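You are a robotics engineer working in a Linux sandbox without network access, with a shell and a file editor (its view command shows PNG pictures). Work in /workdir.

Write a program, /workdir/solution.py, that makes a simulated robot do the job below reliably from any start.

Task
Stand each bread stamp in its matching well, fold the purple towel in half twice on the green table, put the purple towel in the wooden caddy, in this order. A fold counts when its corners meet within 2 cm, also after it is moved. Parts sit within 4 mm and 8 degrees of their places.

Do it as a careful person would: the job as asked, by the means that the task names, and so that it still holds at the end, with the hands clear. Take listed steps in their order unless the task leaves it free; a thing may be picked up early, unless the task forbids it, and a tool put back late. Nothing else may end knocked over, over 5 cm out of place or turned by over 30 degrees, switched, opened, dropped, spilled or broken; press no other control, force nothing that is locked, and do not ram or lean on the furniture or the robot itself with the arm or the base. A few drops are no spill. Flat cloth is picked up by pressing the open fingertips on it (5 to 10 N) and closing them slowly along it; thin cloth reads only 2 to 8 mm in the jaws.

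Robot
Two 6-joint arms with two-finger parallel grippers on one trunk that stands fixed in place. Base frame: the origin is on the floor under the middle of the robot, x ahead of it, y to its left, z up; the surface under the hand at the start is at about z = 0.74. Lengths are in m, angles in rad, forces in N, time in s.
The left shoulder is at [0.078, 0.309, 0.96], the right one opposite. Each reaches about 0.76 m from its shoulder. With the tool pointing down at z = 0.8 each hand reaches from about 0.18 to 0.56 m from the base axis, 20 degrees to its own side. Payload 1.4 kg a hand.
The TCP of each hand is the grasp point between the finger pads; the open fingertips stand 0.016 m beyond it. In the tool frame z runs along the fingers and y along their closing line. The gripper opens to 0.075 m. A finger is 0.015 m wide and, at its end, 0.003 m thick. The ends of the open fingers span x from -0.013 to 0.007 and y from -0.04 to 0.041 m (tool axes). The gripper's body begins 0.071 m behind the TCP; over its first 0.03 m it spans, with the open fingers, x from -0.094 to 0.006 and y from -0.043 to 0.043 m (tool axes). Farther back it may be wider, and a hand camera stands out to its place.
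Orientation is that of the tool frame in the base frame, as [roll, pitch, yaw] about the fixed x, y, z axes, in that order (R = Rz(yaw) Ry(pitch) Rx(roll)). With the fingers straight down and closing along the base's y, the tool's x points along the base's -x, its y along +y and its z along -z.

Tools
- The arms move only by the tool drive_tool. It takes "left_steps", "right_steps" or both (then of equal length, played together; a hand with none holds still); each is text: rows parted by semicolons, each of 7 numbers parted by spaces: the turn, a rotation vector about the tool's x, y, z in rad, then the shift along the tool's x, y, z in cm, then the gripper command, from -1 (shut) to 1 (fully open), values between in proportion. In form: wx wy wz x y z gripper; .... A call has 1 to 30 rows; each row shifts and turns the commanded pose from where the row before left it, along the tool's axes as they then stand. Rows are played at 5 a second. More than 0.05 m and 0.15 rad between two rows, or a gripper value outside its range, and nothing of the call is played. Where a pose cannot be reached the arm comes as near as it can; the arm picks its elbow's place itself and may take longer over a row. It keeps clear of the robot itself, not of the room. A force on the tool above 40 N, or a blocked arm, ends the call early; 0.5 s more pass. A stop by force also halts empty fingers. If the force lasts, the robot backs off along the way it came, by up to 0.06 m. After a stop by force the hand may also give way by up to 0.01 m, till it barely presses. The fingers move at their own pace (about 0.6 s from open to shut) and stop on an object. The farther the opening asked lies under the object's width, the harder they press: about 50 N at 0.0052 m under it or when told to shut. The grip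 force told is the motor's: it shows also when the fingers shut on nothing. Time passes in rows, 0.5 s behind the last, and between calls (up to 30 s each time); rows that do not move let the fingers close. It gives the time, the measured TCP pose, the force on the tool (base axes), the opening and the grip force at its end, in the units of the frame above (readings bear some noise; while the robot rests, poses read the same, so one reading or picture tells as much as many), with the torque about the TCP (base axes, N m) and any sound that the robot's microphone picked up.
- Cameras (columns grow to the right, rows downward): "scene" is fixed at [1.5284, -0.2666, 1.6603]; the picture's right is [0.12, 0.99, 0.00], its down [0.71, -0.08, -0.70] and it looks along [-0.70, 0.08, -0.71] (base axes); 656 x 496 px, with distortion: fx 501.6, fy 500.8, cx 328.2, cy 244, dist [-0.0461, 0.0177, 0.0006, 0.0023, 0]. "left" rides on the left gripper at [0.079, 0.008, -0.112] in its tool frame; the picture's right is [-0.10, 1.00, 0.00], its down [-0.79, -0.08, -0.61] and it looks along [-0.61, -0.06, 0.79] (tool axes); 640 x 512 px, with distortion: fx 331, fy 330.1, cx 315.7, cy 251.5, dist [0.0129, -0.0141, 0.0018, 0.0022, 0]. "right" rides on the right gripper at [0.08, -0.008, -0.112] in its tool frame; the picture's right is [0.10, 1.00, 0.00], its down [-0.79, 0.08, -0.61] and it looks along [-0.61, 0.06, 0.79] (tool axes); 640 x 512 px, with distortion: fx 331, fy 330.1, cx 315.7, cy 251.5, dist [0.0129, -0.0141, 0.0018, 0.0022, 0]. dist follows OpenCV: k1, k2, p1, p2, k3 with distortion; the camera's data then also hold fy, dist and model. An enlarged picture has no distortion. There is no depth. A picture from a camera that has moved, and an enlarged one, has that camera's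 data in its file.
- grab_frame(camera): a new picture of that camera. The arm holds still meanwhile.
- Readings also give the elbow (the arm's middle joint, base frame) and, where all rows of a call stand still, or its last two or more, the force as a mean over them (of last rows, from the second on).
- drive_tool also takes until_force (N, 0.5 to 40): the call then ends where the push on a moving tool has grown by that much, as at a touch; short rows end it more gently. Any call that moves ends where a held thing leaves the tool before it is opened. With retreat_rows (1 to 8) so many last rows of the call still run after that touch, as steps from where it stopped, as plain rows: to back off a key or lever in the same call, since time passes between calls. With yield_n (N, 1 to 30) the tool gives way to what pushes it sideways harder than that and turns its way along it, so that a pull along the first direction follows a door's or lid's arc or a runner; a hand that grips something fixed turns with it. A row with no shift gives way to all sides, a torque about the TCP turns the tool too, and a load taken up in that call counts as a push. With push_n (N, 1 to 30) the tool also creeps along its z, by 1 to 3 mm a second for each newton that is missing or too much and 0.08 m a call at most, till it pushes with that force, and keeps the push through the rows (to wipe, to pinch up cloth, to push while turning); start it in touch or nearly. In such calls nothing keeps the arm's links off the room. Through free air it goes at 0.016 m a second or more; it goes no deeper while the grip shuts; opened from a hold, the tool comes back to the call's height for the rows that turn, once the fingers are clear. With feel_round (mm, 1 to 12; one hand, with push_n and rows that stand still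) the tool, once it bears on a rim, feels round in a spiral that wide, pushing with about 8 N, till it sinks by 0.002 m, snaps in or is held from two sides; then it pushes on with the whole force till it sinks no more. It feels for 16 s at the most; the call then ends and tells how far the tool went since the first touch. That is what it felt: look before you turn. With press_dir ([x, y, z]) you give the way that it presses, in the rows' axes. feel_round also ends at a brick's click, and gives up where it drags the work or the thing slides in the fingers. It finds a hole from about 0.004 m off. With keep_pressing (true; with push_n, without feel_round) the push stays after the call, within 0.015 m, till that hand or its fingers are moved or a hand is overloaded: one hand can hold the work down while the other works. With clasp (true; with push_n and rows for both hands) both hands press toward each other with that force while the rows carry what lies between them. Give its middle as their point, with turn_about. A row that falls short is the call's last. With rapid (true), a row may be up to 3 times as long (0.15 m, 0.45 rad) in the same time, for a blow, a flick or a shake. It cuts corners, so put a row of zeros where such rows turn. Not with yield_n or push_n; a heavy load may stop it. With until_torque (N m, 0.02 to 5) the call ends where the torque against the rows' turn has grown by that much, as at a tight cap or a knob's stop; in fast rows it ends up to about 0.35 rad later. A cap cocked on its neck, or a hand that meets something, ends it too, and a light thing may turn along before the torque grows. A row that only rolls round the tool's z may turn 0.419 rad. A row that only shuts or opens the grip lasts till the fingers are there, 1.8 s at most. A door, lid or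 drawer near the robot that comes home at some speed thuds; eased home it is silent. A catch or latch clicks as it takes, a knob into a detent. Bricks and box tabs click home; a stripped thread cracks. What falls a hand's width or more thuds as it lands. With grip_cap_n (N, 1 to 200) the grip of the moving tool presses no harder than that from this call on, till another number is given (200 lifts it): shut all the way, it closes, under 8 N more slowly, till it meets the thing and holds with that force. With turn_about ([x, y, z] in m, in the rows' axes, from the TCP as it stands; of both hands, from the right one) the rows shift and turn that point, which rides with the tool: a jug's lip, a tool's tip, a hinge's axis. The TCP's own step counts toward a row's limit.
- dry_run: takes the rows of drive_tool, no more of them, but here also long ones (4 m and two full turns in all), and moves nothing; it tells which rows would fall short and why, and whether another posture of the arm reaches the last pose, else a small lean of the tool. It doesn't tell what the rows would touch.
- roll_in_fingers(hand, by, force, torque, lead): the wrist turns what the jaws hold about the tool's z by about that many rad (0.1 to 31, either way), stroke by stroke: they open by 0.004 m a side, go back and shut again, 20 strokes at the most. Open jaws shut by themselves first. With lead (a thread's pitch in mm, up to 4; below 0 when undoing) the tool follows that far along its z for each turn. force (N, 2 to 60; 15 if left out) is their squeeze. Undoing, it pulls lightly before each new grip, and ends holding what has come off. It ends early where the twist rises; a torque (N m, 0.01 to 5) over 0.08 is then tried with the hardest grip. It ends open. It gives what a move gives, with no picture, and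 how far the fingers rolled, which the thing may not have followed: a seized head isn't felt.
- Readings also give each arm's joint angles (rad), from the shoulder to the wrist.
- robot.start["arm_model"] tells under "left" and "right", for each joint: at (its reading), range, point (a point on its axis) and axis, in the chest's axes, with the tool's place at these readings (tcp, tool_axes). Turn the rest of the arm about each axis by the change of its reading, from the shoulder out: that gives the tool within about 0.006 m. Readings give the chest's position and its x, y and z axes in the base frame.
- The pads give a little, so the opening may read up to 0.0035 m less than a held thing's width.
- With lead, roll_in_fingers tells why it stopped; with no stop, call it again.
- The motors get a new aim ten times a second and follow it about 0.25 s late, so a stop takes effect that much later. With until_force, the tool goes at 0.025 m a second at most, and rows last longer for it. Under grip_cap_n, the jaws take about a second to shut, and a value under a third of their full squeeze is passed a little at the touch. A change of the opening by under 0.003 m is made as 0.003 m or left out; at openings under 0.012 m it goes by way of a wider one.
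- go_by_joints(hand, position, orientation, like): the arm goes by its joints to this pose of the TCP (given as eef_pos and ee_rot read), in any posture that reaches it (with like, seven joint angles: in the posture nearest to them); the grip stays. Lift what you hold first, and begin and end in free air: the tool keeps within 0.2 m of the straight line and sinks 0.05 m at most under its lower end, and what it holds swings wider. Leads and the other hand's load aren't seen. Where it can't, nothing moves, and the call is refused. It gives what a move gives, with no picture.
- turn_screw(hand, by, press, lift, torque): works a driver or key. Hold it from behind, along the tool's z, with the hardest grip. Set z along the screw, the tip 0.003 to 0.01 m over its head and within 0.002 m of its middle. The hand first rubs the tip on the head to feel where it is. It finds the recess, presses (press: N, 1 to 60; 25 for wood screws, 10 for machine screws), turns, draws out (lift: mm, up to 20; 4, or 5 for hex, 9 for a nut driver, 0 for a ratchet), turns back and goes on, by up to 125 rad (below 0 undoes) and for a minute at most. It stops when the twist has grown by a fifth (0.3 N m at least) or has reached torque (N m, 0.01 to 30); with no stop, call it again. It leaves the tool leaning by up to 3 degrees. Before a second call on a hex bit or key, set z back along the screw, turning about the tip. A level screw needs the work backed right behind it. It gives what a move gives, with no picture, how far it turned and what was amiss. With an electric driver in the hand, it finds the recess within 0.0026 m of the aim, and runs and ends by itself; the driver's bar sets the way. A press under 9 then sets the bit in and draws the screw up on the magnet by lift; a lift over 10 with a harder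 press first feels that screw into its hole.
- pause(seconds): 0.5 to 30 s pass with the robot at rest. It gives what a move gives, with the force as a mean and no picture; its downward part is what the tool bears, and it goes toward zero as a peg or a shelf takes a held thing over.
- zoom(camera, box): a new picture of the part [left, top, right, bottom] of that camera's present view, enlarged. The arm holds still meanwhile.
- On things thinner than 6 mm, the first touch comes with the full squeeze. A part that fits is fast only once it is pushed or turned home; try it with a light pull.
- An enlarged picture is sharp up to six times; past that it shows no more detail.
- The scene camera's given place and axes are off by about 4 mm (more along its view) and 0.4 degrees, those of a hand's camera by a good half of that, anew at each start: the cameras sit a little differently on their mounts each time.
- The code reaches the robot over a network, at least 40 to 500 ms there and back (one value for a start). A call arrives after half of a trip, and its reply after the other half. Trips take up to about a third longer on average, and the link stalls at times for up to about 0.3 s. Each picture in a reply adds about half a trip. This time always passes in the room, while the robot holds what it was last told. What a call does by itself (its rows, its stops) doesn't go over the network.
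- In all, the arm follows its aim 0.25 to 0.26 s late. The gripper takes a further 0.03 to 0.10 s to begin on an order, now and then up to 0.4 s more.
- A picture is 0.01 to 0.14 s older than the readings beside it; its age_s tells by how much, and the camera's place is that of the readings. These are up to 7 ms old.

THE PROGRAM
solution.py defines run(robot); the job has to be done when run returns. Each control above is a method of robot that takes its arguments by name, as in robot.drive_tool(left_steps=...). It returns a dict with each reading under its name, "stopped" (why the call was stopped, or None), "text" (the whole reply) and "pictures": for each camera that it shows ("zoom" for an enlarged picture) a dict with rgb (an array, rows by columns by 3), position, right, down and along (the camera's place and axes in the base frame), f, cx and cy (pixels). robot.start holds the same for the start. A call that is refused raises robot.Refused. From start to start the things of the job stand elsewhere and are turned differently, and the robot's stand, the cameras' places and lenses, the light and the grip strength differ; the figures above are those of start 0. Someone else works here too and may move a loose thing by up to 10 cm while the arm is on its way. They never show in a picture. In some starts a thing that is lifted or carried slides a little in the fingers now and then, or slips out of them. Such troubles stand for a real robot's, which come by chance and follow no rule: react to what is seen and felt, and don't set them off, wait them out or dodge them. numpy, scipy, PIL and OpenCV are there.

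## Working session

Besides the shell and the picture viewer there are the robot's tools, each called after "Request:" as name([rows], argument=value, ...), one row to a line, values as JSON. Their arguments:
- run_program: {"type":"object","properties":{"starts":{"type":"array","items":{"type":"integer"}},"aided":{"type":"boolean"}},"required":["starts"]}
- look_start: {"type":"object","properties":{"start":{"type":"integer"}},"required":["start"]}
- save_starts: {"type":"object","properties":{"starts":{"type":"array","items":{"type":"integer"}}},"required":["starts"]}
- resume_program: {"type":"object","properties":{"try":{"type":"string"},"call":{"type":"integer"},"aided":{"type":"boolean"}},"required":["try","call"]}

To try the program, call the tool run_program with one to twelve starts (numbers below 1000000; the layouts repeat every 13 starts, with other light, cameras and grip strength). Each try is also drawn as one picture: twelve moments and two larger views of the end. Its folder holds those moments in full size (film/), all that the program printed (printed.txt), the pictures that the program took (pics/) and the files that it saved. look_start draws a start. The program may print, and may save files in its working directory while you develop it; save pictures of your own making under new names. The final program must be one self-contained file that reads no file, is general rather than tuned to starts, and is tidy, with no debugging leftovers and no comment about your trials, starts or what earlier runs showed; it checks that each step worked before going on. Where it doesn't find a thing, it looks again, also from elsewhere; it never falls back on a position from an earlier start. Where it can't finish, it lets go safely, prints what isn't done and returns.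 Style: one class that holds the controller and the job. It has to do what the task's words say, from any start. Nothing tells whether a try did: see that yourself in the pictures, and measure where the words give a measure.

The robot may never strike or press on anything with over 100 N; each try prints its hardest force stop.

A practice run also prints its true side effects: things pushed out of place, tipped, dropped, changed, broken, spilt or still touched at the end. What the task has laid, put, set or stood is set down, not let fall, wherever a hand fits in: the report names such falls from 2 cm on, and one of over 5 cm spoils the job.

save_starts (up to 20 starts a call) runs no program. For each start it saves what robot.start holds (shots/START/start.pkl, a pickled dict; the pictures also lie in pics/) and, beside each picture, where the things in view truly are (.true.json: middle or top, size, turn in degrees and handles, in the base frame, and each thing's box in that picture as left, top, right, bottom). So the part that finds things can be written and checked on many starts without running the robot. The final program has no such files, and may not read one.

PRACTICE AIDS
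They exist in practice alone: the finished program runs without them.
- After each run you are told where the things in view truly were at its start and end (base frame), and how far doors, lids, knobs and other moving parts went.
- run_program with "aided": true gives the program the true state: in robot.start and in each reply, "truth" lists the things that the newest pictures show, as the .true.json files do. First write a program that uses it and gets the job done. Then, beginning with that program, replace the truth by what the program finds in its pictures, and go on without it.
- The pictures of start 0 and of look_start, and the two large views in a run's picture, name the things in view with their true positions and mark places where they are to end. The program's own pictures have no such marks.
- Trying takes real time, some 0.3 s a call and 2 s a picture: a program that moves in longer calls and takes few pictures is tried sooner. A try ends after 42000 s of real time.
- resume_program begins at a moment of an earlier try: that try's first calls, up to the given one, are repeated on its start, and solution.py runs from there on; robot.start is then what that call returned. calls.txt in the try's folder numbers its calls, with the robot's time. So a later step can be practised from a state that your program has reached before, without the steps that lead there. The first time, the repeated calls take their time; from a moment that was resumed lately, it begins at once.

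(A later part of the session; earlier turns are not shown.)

```bash
cd /workdir; cat src/dev_tail.py; echo ------; cat src/e84.py; echo -----; cat src/e90.py; echo ----; cat src/e83.py
```

```text
import builtins, os, pickle, time
np.set_printoptions(precision=4, suppress=True, linewidth=170)
def log(*a):
    with open('log.txt', 'a') as f: builtins.print(*a, file=f)
def things(r): return {t['name'] + ('_top' if 'top' in t else ''): t for t in r.get('truth', [])}
def start_no(): return int(os.getcwd().split('start')[-1].split('_')[0])
class Spy:
    def __init__(s, robot): s.r = robot; s.start = robot.start; s.Refused = robot.Refused; s.truth = things(robot.start); s.n = 0; s.pics = []
    def __getattr__(s, name):
        def call(**kw):
            r = getattr(s.r, name)(**kw); s.n += 1; s.truth.update(things(r)); s.last = r
            x = [l for l in r['text'].split('\n') if not l.startswith(('left_', 'right_', 'chest', 'clock', 'left joints', 'right joints'))]
            if any(x) and name == "drive_tool": log('  TEXT', s.n, ' '.join(x)[:300])
            if 'out of reach' in r['text']: log('  ROWS', {k: str(v)[:300] for k, v in kw.items()}, r['text'])
            return r
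        return call
class Dev(Job):
    def __init__(s, robot):
        super().__init__(Spy(robot))
    def drive(s, *a, **k):
        r = super().drive(*a, **k)
        if s.overview is not None: s.save()
        return r
    def show(s, *hands, tag=''):
        for h in hands:
            p, R = s.pose(h); g, G = s.goal[h][:2]
            dq = joints_of(h, *s.read_pose(h))[0] - joints_of(h, *s.aim[h])[0]
            log(tag, '#%d' % s.robot.n, h[0], 't', s.reading['clock'], p, 'err', ((p - g) * 1000).round(1), np.degrees(G @ turn_between(G, R)).round(1), 'dq', (dq * 1000).round(), 'F', s.reading[h + '_force'], 'w', s.width(h), s.reading[h + '_grip_force'])
    def towel(s, tag=''):
        t = s.robot.truth['purple towel']
        C = np.array(t['own_corners']); D = np.linalg.norm(C[:, None] - C[None], axis=2)
        u = unit((np.array(t['centre']) - C.mean(0)) * [1, 1, 0]); a = turn(-0.62 * Z) @ u; rel = (C[:0:-1] - C[0]) @ np.array([a, -np.cross(a, Z), Z]).T
        if D.max() < 0.09: log('TOWEL', tag, '#%d' % s.robot.n, 'at', C[0].round(3), 'loop,closed,up', *(rel * 1000).round().astype(int), 'max', round(D.max() * 1000), 'top', t['top_z'], 'open', t['lies_open'])
        else: log('TOWEL', tag, '#%d' % s.robot.n, C.round(3).tolist(), '1-0, 2-3', *((C[[1, 2]] - C[[0, 3]]) * 1000).round().astype(int), 'top', t['top_z'], 'open', t['lies_open'])
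        return C
    def save(s, name='state.pkl'):
        pickle.dump({k: v for k, v in s.__dict__.items() if k not in ('robot', 'reading', 'fit_log') and not k.startswith('overview')} | dict(goal={h: tuple(g) for h, g in s.goal.items()}, overview=Record(K=s.overview.K, R=s.overview.R, t=s.overview.t, image=np.zeros((*s.overview.image.shape[:2], 0)))), open('%03d_' % s.robot.n + name, 'wb'))
    def load(s, f):
        d = pickle.load(open(f, 'rb')); s.__dict__.update(d)
        s.goal = {h: Step(*g) for h, g in d['goal'].items()}; s.overview.image = np.zeros((496, 656, 0))
    def z(s, p, w=0.6, tag=''):
        s.scene_view(np.array(p, float), w); return s.towel(tag)

def dry(j, plans):
    aim, goal = dict(j.aim), dict(j.goal)
    k = {h + '_steps': ';'.join(j.row_to(h, s._replace(opening=0.0)) for s in plans[h]) for h in plans}
    j.aim, j.goal = aim, goal
    return j.robot.dry_run(**k)
Dev.note = lambda s, **k: log('  note', '#%d' % s.robot.n, ' '.join(f'{a} {np.round(b, 4)}' for a, b in k.items()))
def _peek(s, p, tag, w=0.4):
    s.z(p, w, tag); log('    widths', s.width(LEFT), s.width(RIGHT))
Dev.peek = _peek
def _find_folded(s, *a, **k):
    P = Job.find_folded(s, *a, **k); s.towel('seen'); s.save(); return P
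Dev.find_folded = _find_folded
def _bodies(s, without=None): return Job.bodies(s, without) + getattr(s, 'virtual', [])
Dev.bodies = _bodies
def fake_stamps(s):
    s.stamps = {}; s.virtual = [s.in_its_well(k) for k in range(5)]; s.board = board_body(s.caddy.R, placed(s.caddy, np.array([0.02, 0.21, 0])))
def _find_towel(s):
    T = Job.find_towel(s); C = s.towel('flat'); log('   found', T.middle, C.mean(0), heading(T.across), T.whole); return T
Dev.find_towel = _find_towel
def _calibrate(s):
    Job.calibrate(s); s.off = s.caddy.t - s.robot.truth['wooden caddy']['centre']; s.off[2] = 0; s.save()
    log('CAL off', s.off, 'yaw', heading(s.caddy.R[:, 0]), 'corner', s.table_corner, 'chi', (s.fit_log.fun[39:] ** 2).mean().round(2), len(s.fit_log.fun), *[(s.error[h] * 1000).round().astype(int) for h in SIDE])
Dev.calibrate = _calibrate
def true_mid(s, kind):
    t = s.robot.truth.get(STAMP_NAMES[kind] + ' bread stamp')
    return (np.array(t['centre']) + s.off, t['tilt']) if t else (np.zeros(3), None)
def report(s, tag, stamp):
    c, tilt = true_mid(s, stamp.kind)
    log('   ', tag, '#%d' % s.robot.n, 't', s.reading['clock'], 'kind', stamp.kind, 'est-true', ((placed(stamp, 0.046 * Z) - c) * 1000).round(1), 'tilt', round(np.degrees(np.arccos(min(1, stamp.R[2, 2]))), 1), tilt, 'true-well', ((c - 0.046 * Z - s.well(stamp.kind)) * 1000).round(1), 'w', s.width(LEFT))
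def keep(s, view, tag):
    v = Record(**{k: x for k, x in vars(view).items() if k not in ('chance', 'image')}, rgb=np.uint8(view.image.clip(0, 255).round()))
    pickle.dump(dict(view=v, truth=dict(s.robot.truth), off=getattr(s, 'off', None), caddy=s.caddy, board=s.board, stamps=s.stamps, held=s.held, pose=s.pose(LEFT), corner=s.table_corner), open('%03d_%s.view' % (s.robot.n, tag), 'wb'))
    return view
Dev.hand_view = lambda s, hand: keep(s, Job.hand_view(s, hand), hand)
Dev.scene_view = lambda s, *a: keep(s, Job.scene_view(s, *a), 'scene')
def _survey(s):
    Job.survey(s); b = s.robot.truth['stamp board']
    log('SURVEY board', ((s.board.t - b['centre'] - s.off) * 1000).round(1), np.degrees(heading(s.board.R[:, 0])).round(1), b['yaw'] - 90)
    for st in s.stamps.values(): report(s, 'found', st)
    s.save()
Dev.survey = _survey
def _see_held(s, view, *a):
    st = Job.see_held(s, view, *a); report(s, 'held', st); return st
Dev.see_held = _see_held
def desc(A):
    az = heading(A[:, 1]) - np.pi / 2; return 'az %d tilt %d' % ((np.degrees(az) + 180) % 360 - 180, np.degrees(np.arctan2(A[:, 2] @ level(az), -A[2, 2])))
def _take(s, stamp, grasp):
    log('TAKE #%d' % s.robot.n, stamp.kind, 'cost %.2f' % grasp.cost, grasp.along, desc(grasp.step.axes), 'real %d' % (time.time() - T0)); Job.take(s, stamp, grasp)
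Dev.take = _take
def _release(s, opening):
    k = s.held.kind; log('    release', desc(s.goal[LEFT].axes))
    try: Job.release(s, opening)
    finally:
        if k in s.stamps: report(s, 'SET', s.stamps[k])
    s.save()
Dev.release = _release
T0 = time.time()
def print(*a): log('PRINT', *a); builtins.print(*a)
def _settle(s, *a, **k):
    n = s.robot.n; Job.settle(s, *a, **k); log('    settle', s.robot.n - n, ((s.pose(LEFT)[0] - s.goal[LEFT].position) * 1000).round(1))
Dev.settle = _settle
Dev.peek_hand = lambda s, tag: s.hand_view(LEFT) if getattr(s, 'verbose', 0) else None
def _raw(j, tag, p):
    if not getattr(j, 'verbose', 0): return
    h = min(SIDE, key=j.width); j.scene_view(np.array(p, float) + 0.08 * Y, 0.5); t = j.robot.truth['purple towel']; C = np.array(t['own_corners'])
    log(tag, '#%d' % j.robot.n, 'tip', ((j.tip(h) - j.off) * 1000).round(), *(C * 1000).round().astype(int), 'top', t['top_z'], 'w', j.width(h))
Dev.raw = _raw
P = dict(gap=0.048, out=0.01, at=0.072, rise=0.004, push=4, stages=3)
def next_trial():
    import json
    L = open('/workdir/trials.txt').read().strip().split('\n')
    open('/workdir/trials.txt', 'w').write('\n'.join(L[1:]) + '\n')
    P.update(eval('dict(' + L[0] + ')')); log('TRIAL', L[0])
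def resumed(robot):
    j = Dev(robot); n = start_no()
    j.load('/workdir/runs/' + open('/workdir/points.txt').read().split('\n%d ' % n)[1].split()[0] + '_state.pkl')
    return j
def _attempt(s, step):
    log('=====', step.__name__, s.robot.n, 't', s.reading['clock'], 'real', round(time.time() - T0))
    if s.overview is not None: s.save()
    return Job.attempt(s, step)
Dev.attempt = _attempt
P['d'] = (0, 0)
def _peek_both(s, spots):
    if not getattr(s, 'verbose', 0): return
    C = np.array(s.flat_corners) + s.off; a = unit((C[0] - C[1]) * [1, 1, 0]); m = (C[0] + C[1]) / 2
    log('RES pinch', [round(1000 * (spots[h] - m) @ a, 1) for h in SIDE], [round(1000 * (s.tip(h) - m) @ a, 1) for h in SIDE], [round(1000 * (s.tip(h) - m) @ np.cross(a, Z), 1) for h in SIDE], [s.width(h) for h in SIDE])
    for h in SIDE: s.hand_view(h)
Dev.peek = _peek_both
def _find_towel2(s):
    T = _find_towel(s); s.flat_corners = s.robot.truth['purple towel']['own_corners']; return T
Dev.find_towel = _find_towel2
------
def stripes(view, spot, across, at=0.015, half=0.01):
    u, w = np.arange(-0.13, 0.13, 0.0005), np.arange(at - half, at + half, 0.001)
    prof = from_above(view, flat(spot) + 0.001 * Z + w[:, None, None] * np.cross(Z, across) + u[:, None] * across)[..., 1].mean(0)
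    lab = np.cumsum(np.diff(np.r_[0, prof > 0.35]) == 1) * (prof > 0.35)
    return np.array([(u * prof)[lab == k].sum() / prof[lab == k].sum() for k in range(1, lab.max() + 1) if (lab == k).sum() > 6])
def run(robot):
    j = resumed(robot); P.update(); next_trial(); fake_stamps(j)
    towel = j.find_towel(); hands = list(SIDE); mids = {}
    for trial in P['list']:
        inset, d = trial[:2]
        spots = {h: towel.middle + SIDE[h] * (0.23 - inset) * towel.along + mids.get(h, 0) for h in SIDE}
        axes = {h: j.leaning(h, spots[h] + 0.03 * Z, tool_axes(heading(-towel.along), 0), -towel.along).axes for h in SIDE}
        j.lead(j.swing({h: tips_at(spots[h] + 0.03 * Z, axes[h], 0.04) for h in SIDE}))
        for h in SIDE:
            v = j.hand_view(h)
            if h not in mids: mids[h] = cloth_shift(v, towel.view, spots[h])[0]; spots[h] = spots[h] + mids[h]
            cs = stripes(v, spots[h], towel.across); off = cs[abs(cs + 0.005).argmin()] + 0.005
            log('RES hover', h, (cs * 1000).round(1)); spots[h] = spots[h] + (off + d * 0.001) * towel.across; mids[h] = mids[h] + off * towel.across
        j.pinch(hands, spots, axes)
        j.lead({h: [tips_at(spots[h] + 0.02 * Z, axes[h], push=0, rows=2)] for h in SIDE})
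        for h in SIDE: log('RES     up', h, trial, 'lean %.2f' % np.arccos(-axes[h][2, 2]), j.width(h), round(1000 * (j.tip(h) - spots[h]) @ towel.across, 1), (stripes(j.hand_view(h), j.tip(h), towel.across) * 1000).round(1))
        j.drive({h: [tips_at(spots[h] - 0.001 * Z, axes[h], push=5, rows=3), Step(opening=0.046, rows=5), tips_at(spots[h] + 0.02 * Z, axes[h], push=0, rows=2)] for h in SIDE})
    log('RES real', time.time() - T0)
-----
class Lite(Job):
    def __init__(s, robot): super().__init__(Spy(robot))
    save, load, note = Dev.save, Dev.load, Dev.note
    def drive(s, *a, **k):
        r = super().drive(*a, **k)
        if s.overview is not None: s.save()
        return r
    def raw(s, *a, **k): pass
    peek = raw
    show = Dev.show
    def attempt(s, step):
        log('=====', step.__name__, s.robot.n, 't', s.reading['clock'], 'real', round(time.time() - T0)); return super().attempt(step)
    def hand_view(s, hand): return keep(s, super().hand_view(hand), hand)
    def scene_view(s, *a): return keep(s, super().scene_view(*a), 'scene')
    def take(s, stamp, grasp):
        log('TAKE #%d' % s.robot.n, stamp.kind, 'cost %.2f' % grasp.cost, grasp.along, desc(grasp.step.axes)); super().take(stamp, grasp)
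    def calibrate(s):
        super().calibrate(); log('CAL', s.caddy.t, heading(s.caddy.R[:, 0]), s.table_corner, 'chi', (s.fit_log.fun[39:] ** 2).mean().round(2))
def run(robot):
    j = Lite(robot); j.run(); log('real', time.time() - T0)
----
def fold_rest(j, towel, axes):
    edge = flat([j.table_corner[0], j.caddy.t[1] - 0.41])
    def held(hand, ahead, height, *rest, aside=0.0, pitch=0.0, **named):
        straight = turn(pitch * Y) @ turn(-heading(towel.across) * Z) @ axes[hand]
        return j.leaning(hand, edge + [ahead, SIDE[hand] * P['span'] + aside, height], straight, -Y, *rest, **named)
    def look(tag):
        j.scene_view(edge + [0.08, 0.12, 0.03], 0.45); j.hand_view(LEFT); C = np.array(j.robot.truth['purple towel']['own_corners'])
        log('RES', tag, *((C[[1, 2]] - C[[0, 3]]) * 1000).round().astype(int), 'tips', *[((j.tip(h) - j.off) * 1000).round().astype(int) for h in SIDE], 'C', *(C[[0, 3]] * 1000).round().astype(int), [round(np.arccos(-j.pose(h)[1][2, 2]), 2) for h in SIDE])
    return held, look, edge
def run(robot):
    j = resumed(robot); P.update(span=0.175); next_trial(); fake_stamps(j)
    a = j.goal[RIGHT].axes[:, 1]; towel = Record(across=level(heading(a * np.sign(a[0]))), middle=(j.tip(LEFT) + j.tip(RIGHT)) / 2)
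    j.off = j.caddy.t - j.robot.truth['wooden caddy']['centre'] if 'wooden caddy' in j.robot.truth else np.zeros(3); j.off[2] = 0
    for h in SIDE: j.hand_view(h)
    axes = {h: j.goal[h].axes for h in SIDE}
    held, look, edge = fold_rest(j, towel, axes)
    j.lead({hand: [held(hand, towel.middle[0] - edge[0] - 0.06, 0.13), held(hand, -0.03, 0.17), Step(rows=2)] for hand in SIDE}, 0.03); look('hang')
    j.lead({hand: [held(hand, -0.03, 0.05)] for hand in SIDE}, 0.03); look('low')
    j.lead({hand: [held(hand, 0.09, 0.035)] for hand in SIDE}, 0.02); look('half')
    j.lead({hand: [held(hand, 0.16, 0.015)] for hand in SIDE}, 0.02); look('drawn')
    j.lead({hand: [held(hand, 0.172, 0.012, 0.024, rows=2)] for hand in SIDE}, 0.02); look('open')
    j.lead({hand: [held(hand, 0.19, 0.012, rows=2), held(hand, 0.18, 0.065)] for hand in SIDE}, 0.02); look('free')
    log('RES real', time.time() - T0)
```

```bash
cd /workdir; cat dev/aim.py; echo ------; cat dev/upchk.py; echo -----; cat dev/views.py; echo ----; cat dev/ends.py; echo ---; cat points.txt; cat src/f.sh src/res.sh; ls runs | tail -12
```

```text
import sys, re; args=sys.argv[1:]; sys.argv=['x']; sys.path.insert(0,'/workdir/dev')
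from views import *
np.set_printoptions(precision=1, suppress=True, linewidth=170)
tiles=[]
for r in args:
    L=open(f'/workdir/runs/{r}/log.txt').read()
    m=re.findall(r'note #(\d+) shift \[([^\]]*)\] score (\S+)',L)[-2:]
    if len(m)<2: continue
    res=re.findall(r'1-0, 2-3 (\[[^\]]*\] \[[^\]]*\])',L[L.rfind('note #%s shift'%m[1][0]):])
    row=[]
    for (n,sh,sc),hand in zip(m,SIDE):
        try:
            d,v=load(r,n); st=pickle.load(open(f'/workdir/runs/{r}/{int(m[0][0])-1:03d}_state.pkl','rb'))
        except Exception as e: print(r,'no data'); break
        g=Step(*st['goal'][hand]); spot=flat(fingertips(*g[:2]))+np.array(sh.split(),float)
        across=level(heading(g.axes[:,1])); across*=np.sign(across[0]); along=np.cross(Z,across)
        u,w=np.arange(-0.19,0.19,0.0005),np.arange(-0.08,0.08,0.0005)
        G=spot+0.001*Z+w[:,None,None]*along+u[:,None]*across
        im=cv2.remap(v.rgb,project(v,G).astype(np.float32),None,cv2.INTER_LINEAR); seen=from_above(v,G)
        prof=seen[abs(w-0.015)<0.012,:,1].mean(0)
        lab=np.cumsum(np.diff(np.r_[0,prof>0.35])==1)*(prof>0.35)
        cs=np.array([(u*prof)[lab==k].sum()/prof[lab==k].sum() for k in range(1,lab.max()+1) if (lab==k).sum()>6])*1000
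        band=seen[abs(w-0.015)<0.012].mean(0); cl=np.flatnonzero(band[:,0]+band[:,1]>0.5); ed=[round(1000*u[cl[0]],1) if band[cl[0]-4,2]>0.5 else None, round(1000*u[cl[-1]],1) if band[min(cl[-1]+4,len(u)-1),2]>0.5 else None]
        print(r,hand,sh,*ed,cs,res[:1] if hand==RIGHT else '')
        im[:,len(u)//2]=255,255,0; im[len(w)//2]=255,255,0; row.append(cv2.resize(im[::-1],None,fx=0.5,fy=0.5))
    if len(row)==2: tiles.append(np.hstack(row))
if len(tiles)%2: tiles.append(tiles[0]*0)
cv2.imwrite('/workdir/v/a.png',np.vstack([np.hstack(tiles[i:i+2]) for i in range(0,len(tiles),2)])[...,::-1])
------
import sys, re; args=sys.argv[1:]; sys.argv=['x']; sys.path.insert(0,'/workdir/dev')
from views import *
np.set_printoptions(precision=1, suppress=True, linewidth=170)
for a in args:
    r,*ns=a.split(',')
    for n in ns:
        d,v=load(r,n); f=sorted(glob.glob(f'/workdir/runs/{r}/*_state.pkl'))[0]; e=pickle.load(open(f,'rb'))['error'][v.hand]
        p,A=pose_of(v.hand,v.joints+e[JOINTS]); tip=fingertips(p+e[BASE],A); across=level(heading(A[:,1])); across*=np.sign(across[0])
        out=[]
        for at in (0.0,0.015,0.035):
            u,w=np.arange(-0.115,0.115,0.0005),np.arange(at-0.01,at+0.01,0.001)
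            prof=from_above(v,flat(tip)+0.001*Z+w[:,None,None]*np.cross(Z,across)+u[:,None]*across)[...,1].mean(0)
            lab=np.cumsum(np.diff(np.r_[0,prof>0.35])==1)*(prof>0.35)
            out.append(1000*np.array([(u*prof)[lab==k].sum()/prof[lab==k].sum() for k in range(1,lab.max()+1) if (lab==k).sum()>6]))
        print(r[:3],n,v.hand[0],*out)
-----
"""python dev/views.py run cols scale n n n : pictures of saved views with the strongest colour beside them"""
import sys, glob, pickle, numpy as np, cv2
sys.path.insert(0, '/workdir/dev')
from types import SimpleNamespace as Record
src = ''.join(open('/workdir/src/' + f).read() for f in ['a_head.py', 'a_stamps.py', 'a_clear.py'])
exec(src)
PAL = np.uint8([[255,0,0],[255,255,0],[255,255,255],[0,160,0],[0,0,255],[190,120,50],[130,220,170],[250,220,170],[70,70,70],[200,0,200]])
def load(run, n):
    d = pickle.load(open(glob.glob('/workdir/runs/%s/%03d_*.view' % (run, int(n)))[0], 'rb'))
    v = d['view']; v.image = v.rgb.astype(np.float32); v.chance = colour_chances(v.image); return d, v
if __name__ == '__main__':
    run, cols, scale = sys.argv[1], int(sys.argv[2]), float(sys.argv[3]); tiles = []
    for n in sys.argv[4:]:
        d, v = load(run, n); c = v.chance[:10]
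        for im in (v.rgb, np.uint8(PAL[c.argmax(0)] * c.max(0)[..., None].clip(0, 1))):
            im = cv2.resize(im, (int(640 * scale), int(512 * scale)), interpolation=cv2.INTER_AREA).copy(); cv2.putText(im, n, (4, 16), 0, 0.5, (255, 255, 0)); tiles.append(im)
    while len(tiles) % cols: tiles.append(tiles[0] * 0)
    cv2.imwrite('/workdir/v/a.png', np.vstack([np.hstack(tiles[i:i + cols]) for i in range(0, len(tiles), cols)])[..., ::-1])
----
"""python dev/ends.py '<pasted corners>' : spread of four corners"""
import sys, numpy as np
for a in sys.argv[1:]:
    C = np.array(eval(a)); print(np.round(1000 * np.linalg.norm(C[:, None] - C[None], axis=2).max(), 1), (1000 * (C[:0:-1] - C[0])).round().astype(int).tolist())
---

9 111_start9/021
1 128_start1/009
6 092_start6/035
1004 117_start1004/173
13 116_start13/172
1007 135_start1007/138
#!/bin/sh
# compact log of the last N full runs
cd /workdir; date; for d in $(ls -dtr runs/* | tail -${1:-1}); do echo "== $d $(tail -n 1 $d/calls.txt)"; grep '^CAL\|=====\|TOWEL seen\|TOWEL flat\|PRINT\|length.*angle\|TEXT\| SET \|grip\|RES\|note.*shift.*score\|^real\|note.* bite\|note.* miss ' $d/log.txt | grep -v 'caddy_share 0.[6-9]' | sed 's/  */ /g; s/TOWEL seen //; s/\[\[0.*\]\] 1-0/1-0/; s/ note //; s/loop,closed,up //; s/ 0\. \]/]/g; s/est-true.*true-well/true-well/; s/\(CAL off [^]]*\]\).*chi \([0-9.]*\).*/\1 chi \2/' | awk '{k=$0; sub(/^#[0-9]+/,"",k); if (k!=p) print; p=k}' | cut -c1-140; grep -A30 Traceback $d/printed.txt | grep -v '\^\|~~' | cut -c1-160 | tail -5; done
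#!/bin/sh
# results of last N trials + montage of their last K pictures
cd /workdir; date; F=""; for d in $(ls -dtr runs/* | tail -${1:-1}); do echo "== $d $(grep TRIAL $d/log.txt)"; grep 'RES\|PRINT\|TEXT' $d/log.txt | tr -d '\n' | sed 's/  */ /g; s/RES/\n/g; s/$/\n/' | cut -c1-200; grep -A30 Traceback $d/printed.txt | grep -v '\^\|~~' | cut -c1-160 | tail -3; F="$F $(ls $d/pics/*.png | tail -${2:-2})"; done
python dev/mont.py a ${3:-4} ${4:-0.6} $F
129_start1
130_start1
131_start1
132_start1
133_start1
134_start1002
135_start1003
135_start1005
135_start1006
135_start1007
137_start1007
138_start1007
```

```bash
cd /workdir; ls runs/135_start1007/*.view | tail -30 | xargs -n1 basename | tr '\n' ' '; echo; grep -n 'shift\|bite\|miss\|=====' runs/135_start1007/log.txt | tail -22 | cut -c1-220; python dev/aim.py 135_start1007 135_start1005 134_start1002 2>&1 | tail
```

```text
113_left.view 115_left.view 120_left.view 122_left.view 127_left.view 129_scene.view 131_left.view 133_scene.view 139_scene.view 141_left.view 142_right.view 150_scene.view 151_scene.view 153_right.view 159_scene.view 161_right.view 167_scene.view 171_scene.view 172_scene.view 178_scene.view 179_scene.view 181_left.view 189_scene.view 191_left.view 192_scene.view 203_scene.view 209_scene.view 215_scene.view 216_scene.view 218_left.view 
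97:===== fold_lengthwise 132 t 208.0 real 447
99:  note #133 slide [ 0.  0. -1.] jaws [0.1957 0.9807 0.    ] shift [-0.07    0.0937  0.    ] angle 0
103:  note #141 shift [-0.008 -0.006  0.   ] score 0.9125000238418579
104:  note #142 shift [-0.003  0.004  0.   ] score 0.9070000052452087
105:  note #143 misses [[ 0.002   0.0032  0.    ]
109:===== fold_across 150 t 245.1 real 582
112:  note #153 slide [ 0.  0. -1.] jaws [1. 0. 0.] shift [ 0.0055 -0.0982  0.    ] angle 0.0458
120:  note #167 bite 0.015 aside 0.075 tail [ 0.2923 -0.1376  0.74  ] end [ 0.3675 -0.1464  0.74  ] w 0.0027
121:  note #168 miss [ 0.0038 -0.0014  0.0186] w 0.0027
122:===== stow_towel 171 t 281.8 real 696
123:  note #172 length 0.2278 breadth 0.1767 miss [-0.0441 -0.1363  0.    ] angle 1.645
124:  note #172 slide [ 0.  0. -1.] jaws [0.5507 0.8347 0.    ] shift [0.0441 0.1363 0.    ] angle 1.705
127:  note #178 length 0.2294 breadth 0.1792 miss [-0.0067 -0.005   0.    ] angle -0.0831
130:  note #181 slide [ 0.3894  0.     -0.9211] jaws [0. 1. 0.] shift [-0.0425  0.0042  0.    ] angle -0.0824
138:  note #192 caddy_share 0.94 moved [0.     0.0001 0.    ] shift [ 0 -2] score 0.7745000123977661
141:  note #203 length 0.2485 breadth 0.1835 miss [-0.0188  0.0058  0.    ] angle 0.1067 jut [0.0141 0.0144]
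142:  note #203 slide [ 0.  0. -1.] jaws [0.5507 0.8347 0.    ] shift [ 0.0188 -0.0058  0.    ] angle 0.1174
145:  note #209 length 0.255 breadth 0.1868 miss [-0.0102  0.0068  0.    ] angle 0.0834 jut [0.007  0.0146]
146:  note #209 slide [ 0.  0. -1.] jaws [0.4646 0.8855 0.    ] shift [ 0.0102 -0.0068  0.    ] angle 0.0917
149:  note #215 length 0.2553 breadth 0.1851 miss [-0.0079  0.0071  0.    ] angle 0.0573 jut [0.0026 0.0108]
150:===== stand_stamps 215 t 376.0 real 1051
151:  note #216 caddy_share 0.9122 moved [-0.0002  0.0001  0.    ] shift [0 0] score 0.7835000157356262
135_start1007 left -0.008 -0.006  0.    None None [-106.2  -52.9    0.3   53.1  105.   156.8] 
135_start1007 right -0.003  0.004  0.    None 154.5 [-58.5  -7.3  42.6  91.4 140. ] []
135_start1005 left -0.005 -0.005  0.    None None [-105.9  -53.8   -1.9   49.5   99.9  150.5] 
135_start1005 right -0.019  0.005  0.    None 155.0 [-105.7  -55.4   -5.3   43.8   92.2  140.4] []
Traceback (most recent call last):
  File "/workdir/dev/aim.py", line 6, in <module>
    L=open(f'/workdir/runs/{r}/log.txt').read()
      ~~~~^^^^^^^^^^^^^^^^^^^^^^^^^^^^^^
FileNotFoundError: [Errno 2] No such file or directory: '/workdir/runs/134_start1002/log.txt'
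```

```bash
cd /workdir; python dev/views.py 135_start1007 4 0.55 141 142 167 161
```

```text
(no output)
```

View /workdir/v/a.png

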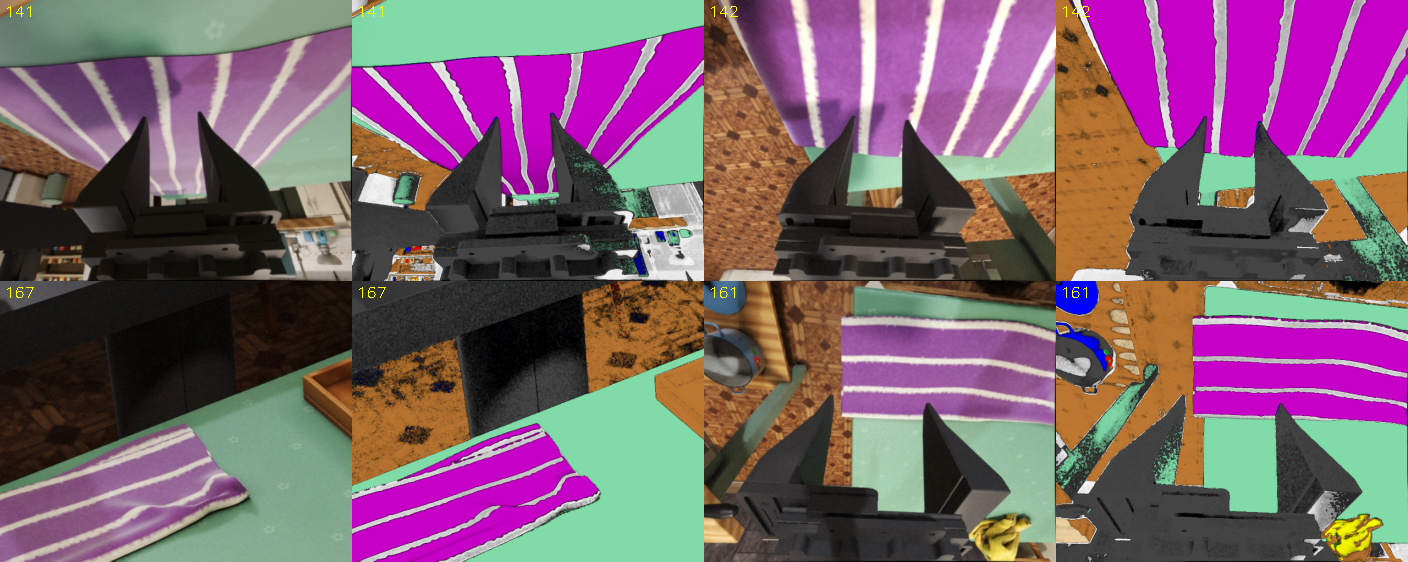

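```bash
cd /workdir; cp -r src old/src_0530; grep -h 'note.* kind .* score' runs/1[23]*/log.txt | awk '{print $6, $8}' | awk '{ if ($2<0.12) printf "%.2f ", $1 }' | tr ' ' '\n' | sort -n | tr '\n' ' '; echo; grep -h 'note.* seen ' runs/1[0-3]*/log.txt | awk '{printf "%.2f ", $4}' | tr ' ' '\n' | sort -n | head -30 | tr '\n' ' '; echo; grep -h 'note.* left ' runs/1[0-3]*/log.txt | awk '{printf "%.2f ", $4}' | tr ' ' '\n' | sort -n | head -30 | tr '\n' ' '; echo;  grep -h 'note.* caddy 0' runs/1[0-3]*/log.txt | awk '{printf "%.2f/%d ", $4, $6}' | tr ' ' '\n' | sort -n | head -30 | tr '\n' ' '
```

```text
0.36 0.39 0.41 0.45 0.47 0.47 0.50 0.50 0.50 0.51 0.51 0.53 0.56 0.57 0.57 0.73 0.82 0.87 0.90 0.91 0.97 1.00 1.06 1.06 1.16 1.30 1.35 1.38 1.38 1.58 2.00 2.37 
0.27 0.29 0.30 0.30 0.31 0.32 0.33 0.33 0.33 0.36 0.37 0.43 0.44 0.48 0.62 0.65 0.70 0.71 0.72 0.73 0.74 0.74 0.75 0.80 0.80 0.80 0.80 0.81 0.82 0.85 
0.36 0.37 0.39 0.41 0.45 0.58 0.61 0.61 0.68 0.71 0.72 0.72 0.73 0.74 0.76 0.77 0.77 0.78 0.81 0.81 0.82 0.83 0.83 0.83 0.84 0.85 0.85 0.85 0.86 0.86 
0.60/437 0.60/467 0.63/498 0.64/488 0.65/404 0.65/459 0.65/492 0.65/504 0.66/195 0.67/657 0.68/666 0.69/526 0.70/406 0.70/432 0.71/218 0.71/271 0.71/412 0.72/395 0.72/713 0.73/478 0.74/424 0.74/434 0.74/513 0.75/396 0.75/737 0.77/278 0.79/333 0.80/447 0.81/351 0.81/403 
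```

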